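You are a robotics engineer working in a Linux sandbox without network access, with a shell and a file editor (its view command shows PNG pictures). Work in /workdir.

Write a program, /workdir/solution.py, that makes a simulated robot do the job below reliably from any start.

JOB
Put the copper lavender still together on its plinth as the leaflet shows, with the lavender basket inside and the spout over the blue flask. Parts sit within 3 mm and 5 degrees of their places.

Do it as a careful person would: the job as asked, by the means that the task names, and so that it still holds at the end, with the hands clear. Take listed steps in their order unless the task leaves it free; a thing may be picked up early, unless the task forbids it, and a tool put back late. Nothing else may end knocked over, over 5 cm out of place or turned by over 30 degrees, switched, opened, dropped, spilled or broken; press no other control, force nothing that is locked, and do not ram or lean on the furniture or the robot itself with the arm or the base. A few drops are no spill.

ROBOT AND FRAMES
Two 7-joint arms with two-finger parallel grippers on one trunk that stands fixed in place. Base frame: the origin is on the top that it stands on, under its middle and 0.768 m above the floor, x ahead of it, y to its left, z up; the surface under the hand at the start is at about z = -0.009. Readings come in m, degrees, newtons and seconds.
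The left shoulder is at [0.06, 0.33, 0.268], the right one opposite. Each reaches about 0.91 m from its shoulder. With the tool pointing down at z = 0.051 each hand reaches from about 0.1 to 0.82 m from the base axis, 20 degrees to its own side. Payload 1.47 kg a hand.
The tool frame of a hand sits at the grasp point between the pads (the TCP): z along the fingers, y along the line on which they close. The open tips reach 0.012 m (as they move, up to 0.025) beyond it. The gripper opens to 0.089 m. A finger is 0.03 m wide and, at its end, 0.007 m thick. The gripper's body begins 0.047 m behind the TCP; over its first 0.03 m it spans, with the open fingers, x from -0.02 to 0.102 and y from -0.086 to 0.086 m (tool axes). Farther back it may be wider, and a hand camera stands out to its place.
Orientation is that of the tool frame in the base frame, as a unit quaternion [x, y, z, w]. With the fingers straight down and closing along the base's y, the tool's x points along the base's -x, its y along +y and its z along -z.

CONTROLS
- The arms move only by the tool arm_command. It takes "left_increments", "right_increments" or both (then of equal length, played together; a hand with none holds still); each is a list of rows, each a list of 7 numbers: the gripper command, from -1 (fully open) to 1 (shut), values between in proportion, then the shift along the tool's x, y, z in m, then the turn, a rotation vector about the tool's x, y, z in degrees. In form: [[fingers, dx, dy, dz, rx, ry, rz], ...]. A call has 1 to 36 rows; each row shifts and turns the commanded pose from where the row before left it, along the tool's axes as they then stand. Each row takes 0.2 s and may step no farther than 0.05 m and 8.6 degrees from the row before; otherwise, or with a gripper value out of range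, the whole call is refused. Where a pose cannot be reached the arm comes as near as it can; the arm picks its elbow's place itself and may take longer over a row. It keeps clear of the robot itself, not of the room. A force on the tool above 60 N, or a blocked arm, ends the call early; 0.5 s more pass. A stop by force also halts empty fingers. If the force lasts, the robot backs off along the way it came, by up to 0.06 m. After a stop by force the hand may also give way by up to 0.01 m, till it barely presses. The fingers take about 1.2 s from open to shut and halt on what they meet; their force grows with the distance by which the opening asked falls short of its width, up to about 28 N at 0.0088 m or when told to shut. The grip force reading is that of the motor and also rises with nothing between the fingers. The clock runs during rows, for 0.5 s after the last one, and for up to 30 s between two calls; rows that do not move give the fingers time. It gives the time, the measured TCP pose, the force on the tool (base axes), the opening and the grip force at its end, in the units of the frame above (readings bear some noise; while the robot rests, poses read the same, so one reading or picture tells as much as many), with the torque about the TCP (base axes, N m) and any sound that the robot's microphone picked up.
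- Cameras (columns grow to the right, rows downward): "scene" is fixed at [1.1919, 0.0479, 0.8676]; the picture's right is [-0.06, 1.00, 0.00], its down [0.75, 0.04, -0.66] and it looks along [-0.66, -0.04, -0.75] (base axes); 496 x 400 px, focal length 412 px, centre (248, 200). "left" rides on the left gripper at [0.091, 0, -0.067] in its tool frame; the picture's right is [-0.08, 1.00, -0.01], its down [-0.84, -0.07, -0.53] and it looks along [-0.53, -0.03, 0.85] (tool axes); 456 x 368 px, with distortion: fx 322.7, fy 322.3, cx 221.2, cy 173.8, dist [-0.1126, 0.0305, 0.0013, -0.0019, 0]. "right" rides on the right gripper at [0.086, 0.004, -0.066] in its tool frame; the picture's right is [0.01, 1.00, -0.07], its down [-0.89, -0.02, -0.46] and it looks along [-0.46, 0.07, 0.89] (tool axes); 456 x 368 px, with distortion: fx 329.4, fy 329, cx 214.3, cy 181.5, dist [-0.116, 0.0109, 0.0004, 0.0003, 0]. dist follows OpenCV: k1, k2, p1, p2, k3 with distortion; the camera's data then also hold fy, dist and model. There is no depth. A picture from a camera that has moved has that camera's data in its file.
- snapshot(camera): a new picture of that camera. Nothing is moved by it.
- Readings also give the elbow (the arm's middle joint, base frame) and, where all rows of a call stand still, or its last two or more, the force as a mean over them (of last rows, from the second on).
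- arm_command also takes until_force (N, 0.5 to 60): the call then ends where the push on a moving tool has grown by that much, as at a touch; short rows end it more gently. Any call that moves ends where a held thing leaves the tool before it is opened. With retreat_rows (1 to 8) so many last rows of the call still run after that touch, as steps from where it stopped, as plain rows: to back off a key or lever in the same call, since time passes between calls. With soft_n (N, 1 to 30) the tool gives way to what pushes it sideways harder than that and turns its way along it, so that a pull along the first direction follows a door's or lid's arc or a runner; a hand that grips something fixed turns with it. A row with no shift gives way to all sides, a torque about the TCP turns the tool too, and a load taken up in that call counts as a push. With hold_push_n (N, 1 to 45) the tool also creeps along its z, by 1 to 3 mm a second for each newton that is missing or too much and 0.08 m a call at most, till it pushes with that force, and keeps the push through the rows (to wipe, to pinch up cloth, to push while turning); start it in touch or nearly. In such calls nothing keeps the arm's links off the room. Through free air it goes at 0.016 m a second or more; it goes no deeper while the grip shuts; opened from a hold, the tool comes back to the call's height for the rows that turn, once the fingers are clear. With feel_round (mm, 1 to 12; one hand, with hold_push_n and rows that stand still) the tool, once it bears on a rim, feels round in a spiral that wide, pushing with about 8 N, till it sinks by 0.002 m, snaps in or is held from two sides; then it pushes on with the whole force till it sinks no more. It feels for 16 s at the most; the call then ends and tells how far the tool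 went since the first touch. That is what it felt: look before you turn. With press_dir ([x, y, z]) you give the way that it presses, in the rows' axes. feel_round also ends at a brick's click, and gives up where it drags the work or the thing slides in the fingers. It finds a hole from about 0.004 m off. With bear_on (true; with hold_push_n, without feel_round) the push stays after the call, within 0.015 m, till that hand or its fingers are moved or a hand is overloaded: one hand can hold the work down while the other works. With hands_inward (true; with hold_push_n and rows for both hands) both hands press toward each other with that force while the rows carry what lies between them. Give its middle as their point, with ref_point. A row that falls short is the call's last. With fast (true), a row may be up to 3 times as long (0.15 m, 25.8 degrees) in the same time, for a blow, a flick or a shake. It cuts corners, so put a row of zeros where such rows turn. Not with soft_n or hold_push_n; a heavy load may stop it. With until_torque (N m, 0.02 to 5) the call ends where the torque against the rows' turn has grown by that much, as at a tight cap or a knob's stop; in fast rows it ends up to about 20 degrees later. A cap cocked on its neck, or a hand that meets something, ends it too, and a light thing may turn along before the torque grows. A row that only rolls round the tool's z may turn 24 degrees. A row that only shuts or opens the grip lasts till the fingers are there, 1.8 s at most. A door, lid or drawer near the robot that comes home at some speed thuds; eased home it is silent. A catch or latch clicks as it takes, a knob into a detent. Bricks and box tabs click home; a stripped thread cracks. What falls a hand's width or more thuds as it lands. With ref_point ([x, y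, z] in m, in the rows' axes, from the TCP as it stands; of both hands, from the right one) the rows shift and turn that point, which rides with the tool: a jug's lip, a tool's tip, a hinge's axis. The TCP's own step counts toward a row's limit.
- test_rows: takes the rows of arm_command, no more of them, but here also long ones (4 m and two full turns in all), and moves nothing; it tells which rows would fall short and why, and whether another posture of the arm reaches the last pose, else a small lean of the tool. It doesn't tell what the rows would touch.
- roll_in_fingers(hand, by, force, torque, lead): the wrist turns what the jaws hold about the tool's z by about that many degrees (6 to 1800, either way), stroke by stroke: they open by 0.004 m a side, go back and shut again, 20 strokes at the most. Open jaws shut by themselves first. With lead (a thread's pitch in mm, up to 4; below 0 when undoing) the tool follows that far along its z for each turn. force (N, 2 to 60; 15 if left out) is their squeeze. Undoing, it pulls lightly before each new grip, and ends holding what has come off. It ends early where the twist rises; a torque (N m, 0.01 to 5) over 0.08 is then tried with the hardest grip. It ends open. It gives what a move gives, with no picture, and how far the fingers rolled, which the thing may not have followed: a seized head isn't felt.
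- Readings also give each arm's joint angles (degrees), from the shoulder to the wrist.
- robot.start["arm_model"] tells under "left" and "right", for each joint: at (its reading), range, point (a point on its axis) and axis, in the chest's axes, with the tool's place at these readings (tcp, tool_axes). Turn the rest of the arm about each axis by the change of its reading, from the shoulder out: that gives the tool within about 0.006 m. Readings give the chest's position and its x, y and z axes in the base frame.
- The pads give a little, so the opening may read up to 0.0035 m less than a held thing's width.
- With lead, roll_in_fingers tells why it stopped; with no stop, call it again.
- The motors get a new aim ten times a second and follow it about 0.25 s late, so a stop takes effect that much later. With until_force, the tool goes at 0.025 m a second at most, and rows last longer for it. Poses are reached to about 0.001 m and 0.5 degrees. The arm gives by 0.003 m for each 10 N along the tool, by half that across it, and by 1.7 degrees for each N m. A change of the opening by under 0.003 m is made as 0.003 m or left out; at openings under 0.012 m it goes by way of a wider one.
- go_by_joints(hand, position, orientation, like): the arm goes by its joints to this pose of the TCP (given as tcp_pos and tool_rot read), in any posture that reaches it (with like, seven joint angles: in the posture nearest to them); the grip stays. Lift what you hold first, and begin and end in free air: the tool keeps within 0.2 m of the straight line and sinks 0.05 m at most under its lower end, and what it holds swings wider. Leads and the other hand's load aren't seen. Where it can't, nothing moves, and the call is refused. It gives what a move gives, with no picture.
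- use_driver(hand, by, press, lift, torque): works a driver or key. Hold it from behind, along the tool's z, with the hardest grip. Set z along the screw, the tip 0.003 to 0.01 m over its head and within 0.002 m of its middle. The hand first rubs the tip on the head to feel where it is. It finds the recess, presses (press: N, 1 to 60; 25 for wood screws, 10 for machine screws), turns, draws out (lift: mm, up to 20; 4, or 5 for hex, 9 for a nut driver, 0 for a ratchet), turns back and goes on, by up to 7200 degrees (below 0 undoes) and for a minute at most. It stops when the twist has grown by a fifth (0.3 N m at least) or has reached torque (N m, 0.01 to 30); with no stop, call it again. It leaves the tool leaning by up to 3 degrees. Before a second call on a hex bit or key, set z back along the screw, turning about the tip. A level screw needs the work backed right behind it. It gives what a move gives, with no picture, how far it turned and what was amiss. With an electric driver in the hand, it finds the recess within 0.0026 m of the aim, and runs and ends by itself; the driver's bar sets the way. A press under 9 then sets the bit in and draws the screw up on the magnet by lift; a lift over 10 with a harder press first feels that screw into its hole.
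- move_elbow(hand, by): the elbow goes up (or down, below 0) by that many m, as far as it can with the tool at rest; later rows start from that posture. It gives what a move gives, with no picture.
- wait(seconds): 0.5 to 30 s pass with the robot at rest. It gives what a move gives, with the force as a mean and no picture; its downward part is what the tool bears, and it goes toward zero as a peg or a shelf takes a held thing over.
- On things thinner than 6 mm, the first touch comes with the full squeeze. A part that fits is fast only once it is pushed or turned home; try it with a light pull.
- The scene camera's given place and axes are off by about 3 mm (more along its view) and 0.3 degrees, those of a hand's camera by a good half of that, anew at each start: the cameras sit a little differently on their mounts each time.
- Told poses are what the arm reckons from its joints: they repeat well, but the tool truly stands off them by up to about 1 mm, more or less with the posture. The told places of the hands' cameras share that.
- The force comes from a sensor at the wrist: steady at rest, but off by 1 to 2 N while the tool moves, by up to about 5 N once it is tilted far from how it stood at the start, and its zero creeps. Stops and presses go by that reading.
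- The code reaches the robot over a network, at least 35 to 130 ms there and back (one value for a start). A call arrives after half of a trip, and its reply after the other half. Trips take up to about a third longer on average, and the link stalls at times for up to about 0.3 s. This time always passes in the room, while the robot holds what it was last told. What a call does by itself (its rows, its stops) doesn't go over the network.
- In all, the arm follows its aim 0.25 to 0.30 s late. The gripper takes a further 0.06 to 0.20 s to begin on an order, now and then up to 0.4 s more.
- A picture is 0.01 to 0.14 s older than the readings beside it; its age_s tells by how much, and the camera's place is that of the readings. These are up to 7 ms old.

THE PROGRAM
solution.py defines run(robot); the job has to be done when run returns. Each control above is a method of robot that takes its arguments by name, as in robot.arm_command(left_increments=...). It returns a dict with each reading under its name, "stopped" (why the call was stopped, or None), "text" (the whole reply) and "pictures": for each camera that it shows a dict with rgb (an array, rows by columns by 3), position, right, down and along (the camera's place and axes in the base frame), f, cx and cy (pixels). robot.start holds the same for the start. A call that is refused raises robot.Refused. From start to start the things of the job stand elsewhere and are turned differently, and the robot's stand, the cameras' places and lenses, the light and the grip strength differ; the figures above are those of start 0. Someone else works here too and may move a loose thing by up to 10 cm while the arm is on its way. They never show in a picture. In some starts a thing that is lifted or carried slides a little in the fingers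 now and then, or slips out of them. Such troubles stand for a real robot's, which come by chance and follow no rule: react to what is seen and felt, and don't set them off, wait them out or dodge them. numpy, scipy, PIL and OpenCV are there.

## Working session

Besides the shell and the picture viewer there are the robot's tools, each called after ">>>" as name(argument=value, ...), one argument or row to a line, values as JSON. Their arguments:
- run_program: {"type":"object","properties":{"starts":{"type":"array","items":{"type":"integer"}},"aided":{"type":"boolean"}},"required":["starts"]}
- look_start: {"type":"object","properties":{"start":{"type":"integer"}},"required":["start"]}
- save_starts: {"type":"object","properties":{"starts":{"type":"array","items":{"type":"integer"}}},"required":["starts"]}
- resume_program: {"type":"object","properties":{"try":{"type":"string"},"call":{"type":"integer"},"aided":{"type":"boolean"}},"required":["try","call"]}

Start 0 reads:
time: 0.0
left_tcp_pos: [0.3861, 0.2548, 0.3527]
left_tool_rot: [-0.001, 1.0, 0.0, 0.0]
left_contact_force: [0.0, 0.0, 0.0]
left_moment: [0.0, 0.0, 0.0]
left_gripper_width: 0.0889
left_gripper_force: 0.1
left_joint angles: [61.4, -35.5, -33.9, 121.7, -18.9, 89.1, -146.9]
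left_elbow: [0.0209, 0.4619, 0.5319]
right_tcp_pos: [0.3746, -0.1133, 0.3088]
right_tool_rot: [0.0, 1.0, 0.0, 0.0]
right_contact_force: [0.0, 0.0, 0.0]
right_moment: [0.0, 0.0, 0.0]
right_gripper_width: 0.0889
right_gripper_force: 0.1
right_joint angles: [53.7, -19.7, -16.2, 122.6, -5.5, 76.5, -140.4]
right_elbow: [0.042, -0.3799, 0.5609]
chest position: [0.0001, -0.0, 0.268]
chest axes: [[1.0, 0.0004, 0.0], [-0.0004, 1.0, 0.0], [0.0, 0.0, 1.0]]
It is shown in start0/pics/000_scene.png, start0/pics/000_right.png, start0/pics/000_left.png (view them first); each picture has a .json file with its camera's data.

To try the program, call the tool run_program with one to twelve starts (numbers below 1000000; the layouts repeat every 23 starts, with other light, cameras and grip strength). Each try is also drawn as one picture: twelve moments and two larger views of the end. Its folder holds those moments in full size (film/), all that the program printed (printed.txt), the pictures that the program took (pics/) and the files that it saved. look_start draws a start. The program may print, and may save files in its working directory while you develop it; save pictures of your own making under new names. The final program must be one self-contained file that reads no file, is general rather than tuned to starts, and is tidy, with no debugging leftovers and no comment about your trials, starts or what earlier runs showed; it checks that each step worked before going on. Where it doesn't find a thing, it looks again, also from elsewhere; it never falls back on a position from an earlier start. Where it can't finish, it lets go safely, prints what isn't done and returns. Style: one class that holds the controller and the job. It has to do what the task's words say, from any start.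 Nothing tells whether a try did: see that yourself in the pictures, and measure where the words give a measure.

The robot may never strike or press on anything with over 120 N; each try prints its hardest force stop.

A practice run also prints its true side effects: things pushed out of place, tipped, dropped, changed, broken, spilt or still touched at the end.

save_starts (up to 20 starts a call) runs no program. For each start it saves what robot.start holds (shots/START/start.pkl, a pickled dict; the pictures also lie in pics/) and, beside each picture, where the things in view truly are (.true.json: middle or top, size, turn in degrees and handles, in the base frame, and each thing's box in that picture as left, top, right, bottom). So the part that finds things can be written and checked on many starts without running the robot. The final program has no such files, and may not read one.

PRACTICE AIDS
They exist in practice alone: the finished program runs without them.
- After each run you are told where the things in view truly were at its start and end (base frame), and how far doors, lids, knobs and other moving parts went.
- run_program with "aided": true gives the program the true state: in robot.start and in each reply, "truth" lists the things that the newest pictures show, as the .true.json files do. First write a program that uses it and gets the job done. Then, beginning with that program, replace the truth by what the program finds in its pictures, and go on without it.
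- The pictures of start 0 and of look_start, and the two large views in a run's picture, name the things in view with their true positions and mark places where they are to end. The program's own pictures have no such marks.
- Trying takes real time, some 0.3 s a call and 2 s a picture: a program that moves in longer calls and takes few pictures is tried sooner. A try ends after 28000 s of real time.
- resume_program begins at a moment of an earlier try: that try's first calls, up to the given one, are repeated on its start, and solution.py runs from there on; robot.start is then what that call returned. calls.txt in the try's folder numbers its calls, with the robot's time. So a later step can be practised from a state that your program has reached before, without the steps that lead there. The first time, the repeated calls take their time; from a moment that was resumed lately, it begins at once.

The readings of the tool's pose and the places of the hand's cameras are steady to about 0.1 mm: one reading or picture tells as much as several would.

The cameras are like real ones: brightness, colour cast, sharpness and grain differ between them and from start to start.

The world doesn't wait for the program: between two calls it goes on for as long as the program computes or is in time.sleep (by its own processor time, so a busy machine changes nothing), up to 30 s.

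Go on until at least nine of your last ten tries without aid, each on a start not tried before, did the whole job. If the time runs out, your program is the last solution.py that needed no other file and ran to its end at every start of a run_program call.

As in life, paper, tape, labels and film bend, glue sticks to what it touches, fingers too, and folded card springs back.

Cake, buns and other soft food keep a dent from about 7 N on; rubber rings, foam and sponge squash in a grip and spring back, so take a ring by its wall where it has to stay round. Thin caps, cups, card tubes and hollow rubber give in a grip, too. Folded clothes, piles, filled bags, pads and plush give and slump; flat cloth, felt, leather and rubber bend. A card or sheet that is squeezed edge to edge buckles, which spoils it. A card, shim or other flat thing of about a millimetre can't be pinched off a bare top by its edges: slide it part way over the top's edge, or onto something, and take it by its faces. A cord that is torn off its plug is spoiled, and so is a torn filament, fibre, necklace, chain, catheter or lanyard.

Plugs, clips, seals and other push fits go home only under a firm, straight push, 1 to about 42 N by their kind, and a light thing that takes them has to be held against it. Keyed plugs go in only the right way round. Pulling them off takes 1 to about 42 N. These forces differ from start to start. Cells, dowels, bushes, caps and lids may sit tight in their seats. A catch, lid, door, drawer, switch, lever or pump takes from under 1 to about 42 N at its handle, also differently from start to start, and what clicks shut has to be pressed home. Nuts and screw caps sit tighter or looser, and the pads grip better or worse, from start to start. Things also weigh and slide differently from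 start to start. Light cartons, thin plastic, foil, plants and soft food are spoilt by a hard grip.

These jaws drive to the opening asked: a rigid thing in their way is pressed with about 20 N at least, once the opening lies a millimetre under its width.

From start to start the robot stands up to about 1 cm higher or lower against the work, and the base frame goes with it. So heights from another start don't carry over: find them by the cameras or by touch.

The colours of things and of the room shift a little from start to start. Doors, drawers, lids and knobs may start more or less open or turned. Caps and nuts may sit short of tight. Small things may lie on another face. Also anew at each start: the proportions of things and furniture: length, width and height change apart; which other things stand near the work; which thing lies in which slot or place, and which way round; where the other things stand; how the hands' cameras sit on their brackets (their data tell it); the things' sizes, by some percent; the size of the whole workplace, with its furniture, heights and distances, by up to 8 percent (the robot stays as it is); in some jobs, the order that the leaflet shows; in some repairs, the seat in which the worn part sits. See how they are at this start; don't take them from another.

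```bash
cd /workdir && ls -laR . | head -50 && cat start0/pics/*.json; nproc; python3 -c "import cv2, scipy, numpy; print(cv2.__version__, scipy.__version__, numpy.__version__)"
```

```text
.:
total 16
drwxr-xr-x  4 agent agent 4096 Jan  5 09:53 .
drwxr-xr-x 22 root  root  4096 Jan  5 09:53 ..
drwxr-xr-x  2 agent agent 4096 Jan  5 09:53 pics
drwxr-xr-x  3 agent agent 4096 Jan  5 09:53 start0

./pics:
total 8
drwxr-xr-x 2 agent agent 4096 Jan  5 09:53 .
drwxr-xr-x 4 agent agent 4096 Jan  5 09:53 ..

./start0:
total 12
drwxr-xr-x 3 agent agent 4096 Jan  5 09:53 .
drwxr-xr-x 4 agent agent 4096 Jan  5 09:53 ..
drwxr-xr-x 2 agent agent 4096 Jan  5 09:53 pics

./start0/pics:
total 876
drwxr-xr-x 2 agent agent   4096 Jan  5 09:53 .
drwxr-xr-x 3 agent agent   4096 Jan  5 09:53 ..
-rw-r--r-- 1 agent agent    278 Jan  1  1970 000_left.json
-rw-r--r-- 1 agent agent 245926 Jan  1  1970 000_left.png
-rw-r--r-- 1 agent agent    277 Jan  1  1970 000_right.json
-rw-r--r-- 1 agent agent 252217 Jan  1  1970 000_right.png
-rw-r--r-- 1 agent agent    197 Jan  1  1970 000_scene.json
-rw-r--r-- 1 agent agent 369146 Jan  1  1970 000_scene.png
{"position": [0.2951, 0.2539, 0.4212], "right": [0.0793, 0.9967, 0.0144], "down": [0.8413, -0.0748, 0.5353], "along": [0.5347, -0.0304, -0.8445], "f": 322.7, "cx": 221.2, "cy": 173.8, "fy": 322.3, "dist": [-0.1126, 0.0305, 0.0013, -0.0019, 0], "model": "radial", "age_s": 0.018}{"position": [0.2903, -0.1097, 0.3752], "right": [-0.0114, 0.9974, 0.0709], "down": [0.8882, -0.0224, 0.4588], "along": [0.4592, 0.0683, -0.8857], "f": 329.4, "cx": 214.3, "cy": 181.5, "fy": 329.0, "dist": [-0.116, 0.0109, 0.0004, 0.0003, 0], "model": "radial", "age_s": 0.031}{"position": [1.1919, 0.0479, 0.8676], "right": [-0.0576, 0.9983, 0.0], "down": [0.7502, 0.0433, -0.6598],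 "along": [-0.6587, -0.038, -0.7515], "f": 412.2, "cx": 248.0, "cy": 200.0, "age_s": 0.021}2
4.12.0 1.16.1 2.3.5
```

View /workdir/start0/pics/000_scene.png

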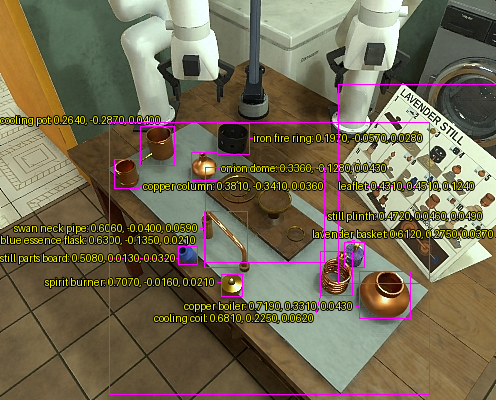

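View /workdir/start0/pics/000_right.png

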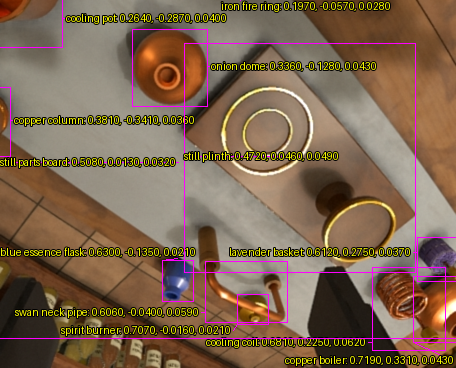

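View /workdir/start0/pics/000_left.png

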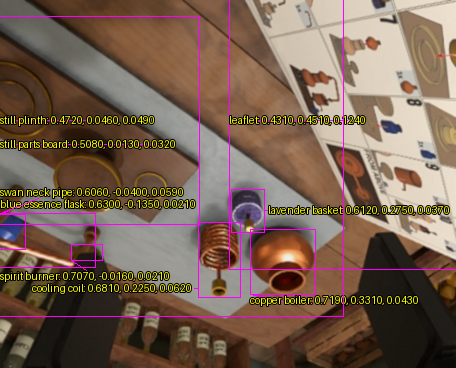

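>>> save_starts(
  starts=[0,1,2,3,4,5,6,7,8,9,10,11,12,13,14,15,16,17,18,19],
)

```text
shots/0: start.pkl, pics/000_scene.true.json, pics/000_right.true.json, pics/000_left.true.json
shots/1: start.pkl, pics/000_scene.true.json, pics/000_right.true.json, pics/000_left.true.json
shots/2: start.pkl, pics/000_scene.true.json, pics/000_right.true.json, pics/000_left.true.json
shots/3: start.pkl, pics/000_scene.true.json, pics/000_right.true.json, pics/000_left.true.json
shots/4: start.pkl, pics/000_scene.true.json, pics/000_right.true.json, pics/000_left.true.json
shots/5: start.pkl, pics/000_scene.true.json, pics/000_right.true.json, pics/000_left.true.json
shots/6: start.pkl, pics/000_scene.true.json, pics/000_right.true.json, pics/000_left.true.json
shots/7: start.pkl, pics/000_scene.true.json, pics/000_right.true.json, pics/000_left.true.json
shots/8: start.pkl, pics/000_scene.true.json, pics/000_right.true.json, pics/000_left.true.json
shots/9: start.pkl, pics/000_scene.true.json, pics/000_right.true.json, pics/000_left.true.json
shots/10: start.pkl, pics/000_scene.true.json, pics/000_right.true.json, pics/000_left.true.json
shots/11: start.pkl, pics/000_scene.true.json, pics/000_right.true.json, pics/000_left.true.json
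shots/12: start.pkl, pics/000_scene.true.json, pics/000_right.true.json, pics/000_left.true.json
shots/13: start.pkl, pics/000_scene.true.json, pics/000_right.true.json, pics/000_left.true.json
shots/14: start.pkl, pics/000_scene.true.json, pics/000_right.true.json, pics/000_left.true.json
shots/15: start.pkl, pics/000_scene.true.json, pics/000_right.true.json, pics/000_left.true.json
shots/16: start.pkl, pics/000_scene.true.json, pics/000_right.true.json, pics/000_left.true.json
shots/17: start.pkl, pics/000_scene.true.json, pics/000_right.true.json, pics/000_left.true.json
shots/18: start.pkl, pics/000_scene.true.json, pics/000_right.true.json, pics/000_left.true.json
shots/19: start.pkl, pics/000_scene.true.json, pics/000_right.true.json, pics/000_left.true.json
```

>>> look_start(
  start=1,
)

```text
time: 0.0
left_tcp_pos: [0.3336, 0.2053, 0.357]
left_tool_rot: [-0.001, 1.0, 0.0, 0.0]
left_contact_force: [0.0, 0.0, 0.0]
left_moment: [0.0, 0.0, 0.0]
left_gripper_width: 0.089
left_gripper_force: 0.1
left_joint angles: [61.3, -38.8, -24.4, 125.8, -15.0, 90.5, -138.2]
left_elbow: [0.009, 0.469, 0.5259]
right_tcp_pos: [0.5013, -0.029, 0.3154]
right_tool_rot: [0.0, 1.0, 0.0, 0.0]
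right_contact_force: [0.0, 0.0, 0.0]
right_moment: [0.0, 0.0, 0.0]
right_gripper_width: 0.089
right_gripper_force: 0.0
right_joint angles: [17.2, 11.5, 19.5, 89.1, -3.9, 80.1, -143.0]
right_elbow: [0.1571, -0.282, 0.545]
chest position: [0.0, 0.0001, 0.2681]
chest axes: [[1.0, 0.0001, 0.0], [-0.0001, 1.0, 0.0], [0.0, 0.0, 1.0]]
pictures: runs/002_start1/pics/000_scene.png, runs/002_start1/pics/000_right.png, runs/002_start1/pics/000_left.png
```

>>> save_starts(
  starts=[20,21,22,23,24,25,26,27,28,29,30,31,32,33,34,35,36,37,38,39],
)

```text
shots/20: start.pkl, pics/000_scene.true.json, pics/000_right.true.json, pics/000_left.true.json
shots/21: start.pkl, pics/000_scene.true.json, pics/000_right.true.json, pics/000_left.true.json
shots/22: start.pkl, pics/000_scene.true.json, pics/000_right.true.json, pics/000_left.true.json
shots/23: start.pkl, pics/000_scene.true.json, pics/000_right.true.json, pics/000_left.true.json
shots/24: start.pkl, pics/000_scene.true.json, pics/000_right.true.json, pics/000_left.true.json
shots/25: start.pkl, pics/000_scene.true.json, pics/000_right.true.json, pics/000_left.true.json
shots/26: start.pkl, pics/000_scene.true.json, pics/000_right.true.json, pics/000_left.true.json
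shots/27: start.pkl, pics/000_scene.true.json, pics/000_right.true.json, pics/000_left.true.json
shots/28: start.pkl, pics/000_scene.true.json, pics/000_right.true.json, pics/000_left.true.json
shots/29: start.pkl, pics/000_scene.true.json, pics/000_right.true.json, pics/000_left.true.json
shots/30: start.pkl, pics/000_scene.true.json, pics/000_right.true.json, pics/000_left.true.json
shots/31: start.pkl, pics/000_scene.true.json, pics/000_right.true.json, pics/000_left.true.json
shots/32: start.pkl, pics/000_scene.true.json, pics/000_right.true.json, pics/000_left.true.json
shots/33: start.pkl, pics/000_scene.true.json, pics/000_right.true.json, pics/000_left.true.json
shots/34: start.pkl, pics/000_scene.true.json, pics/000_right.true.json, pics/000_left.true.json
shots/35: start.pkl, pics/000_scene.true.json, pics/000_right.true.json, pics/000_left.true.json
shots/36: start.pkl, pics/000_scene.true.json, pics/000_right.true.json, pics/000_left.true.json
shots/37: start.pkl, pics/000_scene.true.json, pics/000_right.true.json, pics/000_left.true.json
shots/38: start.pkl, pics/000_scene.true.json, pics/000_right.true.json, pics/000_left.true.json
shots/39: start.pkl, pics/000_scene.true.json, pics/000_right.true.json, pics/000_left.true.json
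```

```bash
cd /workdir && ls shots/0 shots/0/pics; cat shots/0/pics/000_scene.true.json; echo; python3 -c "
import pickle
d=pickle.load(open('shots/0/start.pkl','rb'))
for k,v in d.items():
    if k=='pictures':
        for c,p in v.items(): print(c,{a:(b if a!='rgb' else b.shape) for a,b in p.items()})
    else: print(k,v)
"; pip list 2>/dev/null; free -g; which gcc g++ cc clang
```

```text
shots/0:
pics
start.pkl

shots/0/pics:
000_left.json
000_left.png
000_left.true.json
000_right.json
000_right.png
000_right.true.json
000_scene.json
000_scene.png
000_scene.true.json
{"time_s": 0.0, "things": [{"name": "spirit burner", "centre": [0.707, -0.016, 0.021], "size": [0.049, 0.049, 0.035], "yaw": -152.0, "tilt": 0, "foot_top_z": [0.003, 0.039], "box": [221, 274, 242, 296]}, {"name": "iron fire ring", "centre": [0.197, -0.057, 0.028], "size": [0.095, 0.095, 0.054], "yaw": -131.0, "tilt": 13, "foot_top_z": [-0.009, 0.065], "box": [217, 123, 249, 154]}, {"name": "copper boiler", "centre": [0.719, 0.331, 0.043], "size": [0.109, 0.107, 0.079], "yaw": -45.0, "tilt": 0, "foot_top_z": [0.003, 0.082], "box": [359, 271, 410, 318]}, {"name": "copper column", "centre": [0.381, -0.341, 0.036], "size": [0.058, 0.058, 0.066], "yaw": -176.0, "tilt": 0, "foot_top_z": [0.003, 0.069], "box": [114, 159, 139, 188]}, {"name": "lavender basket", "centre": [0.612, 0.275, 0.037], "size": [0.047, 0.047, 0.067], "yaw": -4.0, "tilt": 0, "foot_top_z": [0.003, 0.07], "box": [344, 242, 364, 267]}, {"name": "onion dome", "centre": [0.336, -0.128, 0.043], "size": [0.074, 0.074, 0.079], "yaw": -48.0, "tilt": 0, "foot_top_z": [0.003, 0.082], "box": [191, 152, 217, 180]}, {"name": "blue essence flask", "centre": [0.63, -0.135, 0.021], "size": [0.039, 0.039, 0.049], "yaw": 126.0, "tilt": 20, "foot_top_z": [-0.01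, 0.052], "box": [178, 246, 197, 264]}, {"name": "cooling pot", "centre": [0.264, -0.287, 0.04], "size": [0.12, 0.074, 0.074], "yaw": -44.0, "tilt": 0, "foot_top_z": [0.003, 0.077], "box": [140, 126, 174, 165]}, {"name": "cooling coil", "centre": [0.681, 0.225, 0.062], "size": [0.066, 0.063, 0.118], "yaw": -110.0, "tilt": 0, "foot_top_z": [0.003, 0.122], "box": [320, 251, 352, 295]}, {"name": "swan neck pipe", "centre": [0.606, -0.04, 0.059], "size": [0.151, 0.011, 0.104], "yaw": 47.0, "tilt": 0, "foot_top_z": [0.007, 0.111], "box": [204, 211, 247, 267]}, {"name": "leaflet", "centre": [0.431, 0.451, 0.124], "size": [0.42, 0.193, 0.265], "yaw": 27.0, "tilt": 0, "foot_top_z": [-0.009, 0.257], "box": [338, 84, 496, 283]}, {"name": "still plinth", "centre": [0.472, 0.046, 0.049], "size": [0.322, 0.137, 0.092], "yaw": 47.0, "tilt": 0, "foot_top_z": [0.003, 0.095], "box": [205, 167, 324, 262]}, {"name": "still parts board", "centre": [0.508, 0.013, 0.032], "size": [0.879, 0.332, 0.081], "yaw": 47.0, "tilt": 0, "foot_top_z": [-0.009, 0.072], "box": [109, 122, 429, 394]}]}
stopped None
text time: 0.0
left_tcp_pos: [0.3861, 0.2548, 0.3527]
left_tool_rot: [-0.001, 1.0, 0.0, 0.0]
left_contact_force: [0.0, 0.0, 0.0]
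left_moment: [0.0, 0.0, 0.0]
left_gripper_width: 0.0889
left_gripper_force: 0.1
left_joint angles: [61.4, -35.5, -33.9, 121.7, -18.9, 89.1, -146.9]
left_elbow: [0.0209, 0.4619, 0.5319]
right_tcp_pos: [0.3746, -0.1133, 0.3088]
right_tool_rot: [0.0, 1.0, 0.0, 0.0]
right_contact_force: [0.0, 0.0, 0.0]
right_moment: [0.0, 0.0, 0.0]
right_gripper_width: 0.0889
right_gripper_force: 0.1
right_joint angles: [53.7, -19.7, -16.2, 122.6, -5.5, 76.5, -140.4]
right_elbow: [0.042, -0.3799, 0.5609]
chest position: [0.0001, -0.0, 0.268]
chest axes: [[1.0, 0.0004, 0.0], [-0.0004, 1.0, 0.0], [0.0, 0.0, 1.0]]
time 0.0
left_tcp_pos [0.3861, 0.2548, 0.3527]
left_tool_rot [-0.001, 1.0, 0.0, 0.0]
left_contact_force [0.0, 0.0, 0.0]
left_moment [0.0, 0.0, 0.0]
left_gripper_width 0.0889
left_gripper_force 0.1
left_joint angles [61.4, -35.5, -33.9, 121.7, -18.9, 89.1, -146.9]
left_elbow [0.0209, 0.4619, 0.5319]
right_tcp_pos [0.3746, -0.1133, 0.3088]
right_tool_rot [0.0, 1.0, 0.0, 0.0]
right_contact_force [0.0, 0.0, 0.0]
right_moment [0.0, 0.0, 0.0]
right_gripper_width 0.0889
right_gripper_force 0.1
right_joint angles [53.7, -19.7, -16.2, 122.6, -5.5, 76.5, -140.4]
right_elbow [0.042, -0.3799, 0.5609]
chest position [0.0001, -0.0, 0.268]
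chest axes [[1.0, 0.0004, 0.0], [-0.0004, 1.0, 0.0], [0.0, 0.0, 1.0]]
scene {'position': array([1.1919, 0.0479, 0.8676]), 'right': array([-0.0576,  0.9983,  0.    ]), 'down': array([ 0.7502,  0.0433, -0.6598]), 'along': array([-0.6587, -0.038 , -0.7515]), 'f': 412.2, 'cx': 248.0, 'cy': 200.0, 'age_s': 0.021, 'rgb': (400, 496, 3)}
right {'position': array([ 0.2903, -0.1097,  0.3752]), 'right': array([-0.0114,  0.9974,  0.0709]), 'down': array([ 0.8882, -0.0224,  0.4588]), 'along': array([ 0.4592,  0.0683, -0.8857]), 'f': 329.4, 'cx': 214.3, 'cy': 181.5, 'fy': 329.0, 'dist': array([-0.116 ,  0.0109,  0.0004,  0.0003,  0.    ]), 'model': 'radial', 'age_s': 0.031, 'rgb': (368, 456, 3)}
left {'position': array([0.2951, 0.2539, 0.4212]), 'right': array([0.0793, 0.9967, 0.0144]), 'down': array([ 0.8413, -0.0748,  0.5353]), 'along': array([ 0.5347, -0.0304, -0.8445]), 'f': 322.7, 'cx': 221.2, 'cy': 173.8, 'fy': 322.3, 'dist': array([-0.1126,  0.0305,  0.0013, -0.0019,  0.    ]), 'model': 'radial', 'age_s': 0.018, 'rgb': (368, 456, 3)}
arm_model {'left': {'at': [61.39, -35.54, -33.9, 121.66, -18.93, 89.1, -146.9], 'range': [[-175.0, 175.0], [-116.0, 118.0], [-175.0, 175.0], [-3.0, 181.0], [-175.0, 175.0], [-95.0, 178.0], [-175.0, 175.0]], 'point': [[0.06, 0.33, 0.0], [0.06, 0.33, 0.0], [-0.0216, 0.4795, 0.2385], [0.0211, 0.4624, 0.2638], [0.3229, 0.2961, 0.3314], [0.3229, 0.2961, 0.3314], [0.3866, 0.2547, 0.2344]], 'axis': [[0.0, 0.0, -1.0], [0.8779, 0.4789, 0.0], [0.2783, -0.5103, -0.8137], [0.5114, 0.7959, -0.3242], [-0.8381, 0.5453, 0.0165], [0.5453, 0.8382, 0.0002], [0.0005, -0.0005, 1.0]], 'slides': [False, False, False, False, False, False, False], 'tcp': [0.3865, 0.2547, 0.0846], 'tool_axes': [[-1.0, -0.001, 0.0005], [-0.001, 1.0, 0.0005], [-0.0005, 0.0005, -1.0]]}, 'right':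 {'at': [53.67, -19.73, -16.23, 122.61, -5.54, 76.47, -140.37], 'range': [[-175.0, 175.0], [-116.0, 118.0], [-175.0, 175.0], [-3.0, 181.0], [-175.0, 175.0], [-95.0, 178.0], [-175.0, 175.0]], 'point': [[0.06, -0.33, 0.0], [0.06, -0.33, 0.0], [0.0014, -0.4097, 0.2758], [0.0413, -0.3801, 0.2929], [0.3164, -0.1619, 0.2876], [0.3164, -0.1619, 0.2876], [0.3749, -0.1134, 0.1906]], 'axis': [[0.0, 0.0, 1.0], [-0.8056, 0.5924, 0.0], [-0.2, -0.2719, 0.9413], [-0.6177, 0.7808, 0.0943], [0.7485, 0.6204, -0.2342], [-0.6381, 0.77, 0.0005], [-0.0005, 0.0002, -1.0]], 'slides': [False, False, False, False, False, False, False], 'tcp': [0.3748, -0.1134, 0.0408], 'tool_axes': [[-1.0, -0.0004, 0.0005], [-0.0004, 1.0, 0.0002], [-0.0005, 0.0002, -1.0]]}}
               total        used        free      shared  buff/cache   available
Mem:               3           0           3           0           0           3
Swap:              0           0           0which: no gcc in (/usr/local/sbin:/usr/local/bin:/usr/sbin:/usr/bin:/sbin:/bin)
which: no g++ in (/usr/local/sbin:/usr/local/bin:/usr/sbin:/usr/bin:/sbin:/bin)
which: no cc in (/usr/local/sbin:/usr/local/bin:/usr/sbin:/usr/bin:/sbin:/bin)
which: no clang in (/usr/local/sbin:/usr/local/bin:/usr/sbin:/usr/bin:/sbin:/bin)
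```

```bash
cd /workdir && python3 -c "
import pkgutil,sys
print(sys.version)
print(sorted(m.name for m in pkgutil.iter_modules() if m.name not in sys.stdlib_module_names))"; lscpu | head -40; mkdir -p v; python3 - <<'E'
import pickle,cv2,numpy as np
for j in range(4):
    ims=[]
    for i in range(j*6,j*6+6):
        d=pickle.load(open(f'shots/{i}/start.pkl','rb'))
        im=d['pictures']['scene']['rgb'][:,:,::-1].copy()
        print(i,im.shape,d['pictures']['left']['rgb'].shape,d['pictures']['scene']['position'],d['pictures']['scene']['f'])
        im=cv2.resize(im,(620,500),interpolation=cv2.INTER_CUBIC)
        cv2.putText(im,str(i),(5,25),0,0.9,(0,255,255),2)
        ims.append(im)
    cv2.imwrite(f'v/sc{j}.png',np.vstack([np.hstack(ims[:3]),np.hstack(ims[3:])]))
E
```

```text
3.13.15 (main, Aug  5 2026, 12:25:43) [GCC 15.3.0]
['OpenGL', 'PIL', '__hello__', '__phello__', '_ctypes_test', '_sysconfigdata__linux_x86_64-linux-gnu', '_testbuffer', '_testcapi', '_testclinic', '_testclinic_limited', '_testexternalinspection', '_testimportmultiple', '_testinternalcapi', '_testlimitedcapi', '_testmultiphase', '_testsinglephase', '_xxtestfuzz', 'absl', 'cv2', 'etils', 'fsspec', 'glfw', 'importlib_resources', 'mujoco', 'numpy', 'robot_link', 'scipy', 'test', 'typing_extensions', 'xxlimited', 'xxlimited_35', 'xxsubtype', 'zipp']
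0 (400, 496, 3) (368, 456, 3) [1.1919 0.0479 0.8676] 412.2
1 (400, 496, 3) (368, 456, 3) [1.2084 0.3765 0.8049] 425.6
2 (400, 496, 3) (368, 456, 3) [1.1432 0.5442 0.731 ] 408.1
3 (400, 496, 3) (368, 456, 3) [1.5938 0.3805 0.8576] 549.5
4 (400, 496, 3) (368, 456, 3) [1.629  0.2762 0.9327] 549.5
5 (400, 496, 3) (368, 456, 3) [ 1.3002 -0.1005  0.8274] 467.4
6 (400, 496, 3) (368, 456, 3) [ 1.5994 -0.0621  1.0225] 549.5
7 (400, 496, 3) (368, 456, 3) [1.318  0.3541 1.2618] 549.5
8 (400, 496, 3) (368, 456, 3) [1.2927 0.2282 0.818 ] 404.5
9 (400, 496, 3) (368, 456, 3) [1.4057 0.4214 1.1756] 549.5
10 (400, 496, 3) (368, 456, 3) [1.3219 0.0387 0.8007] 433.3
11 (400, 496, 3) (368, 456, 3) [ 1.057  -0.7536  0.8273] 443.6
12 (400, 496, 3) (368, 456, 3) [1.2108 1.0007 0.8435] 549.5
13 (400, 496, 3) (368, 456, 3) [1.3384 0.2256 0.7541] 426.9
14 (400, 496, 3) (368, 456, 3) [0.916  0.4519 0.9302] 441.7
15 (400, 496, 3) (368, 456, 3) [ 1.6802 -0.0881  0.9447] 549.5
16 (400, 496, 3) (368, 456, 3) [1.0111 0.2623 1.0448] 396.9
17 (400, 496, 3) (368, 456, 3) [ 1.2017 -0.7415  0.6676] 435.0
18 (400, 496, 3) (368, 456, 3) [ 1.1742 -0.9881  1.0872] 549.5
19 (400, 496, 3) (368, 456, 3) [1.3796 0.4159 0.675 ] 416.0
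20 (400, 496, 3) (368, 456, 3) [1.1632 0.5867 0.7004] 381.9
21 (400, 496, 3) (368, 456, 3) [ 0.6821 -0.7734  0.7243] 397.0
22 (400, 496, 3) (368, 456, 3) [0.9371 0.4573 0.9562] 440.7
23 (400, 496, 3) (368, 456, 3) [1.2407 0.0936 0.8106] 406.3bash: lscpu: command not found
```

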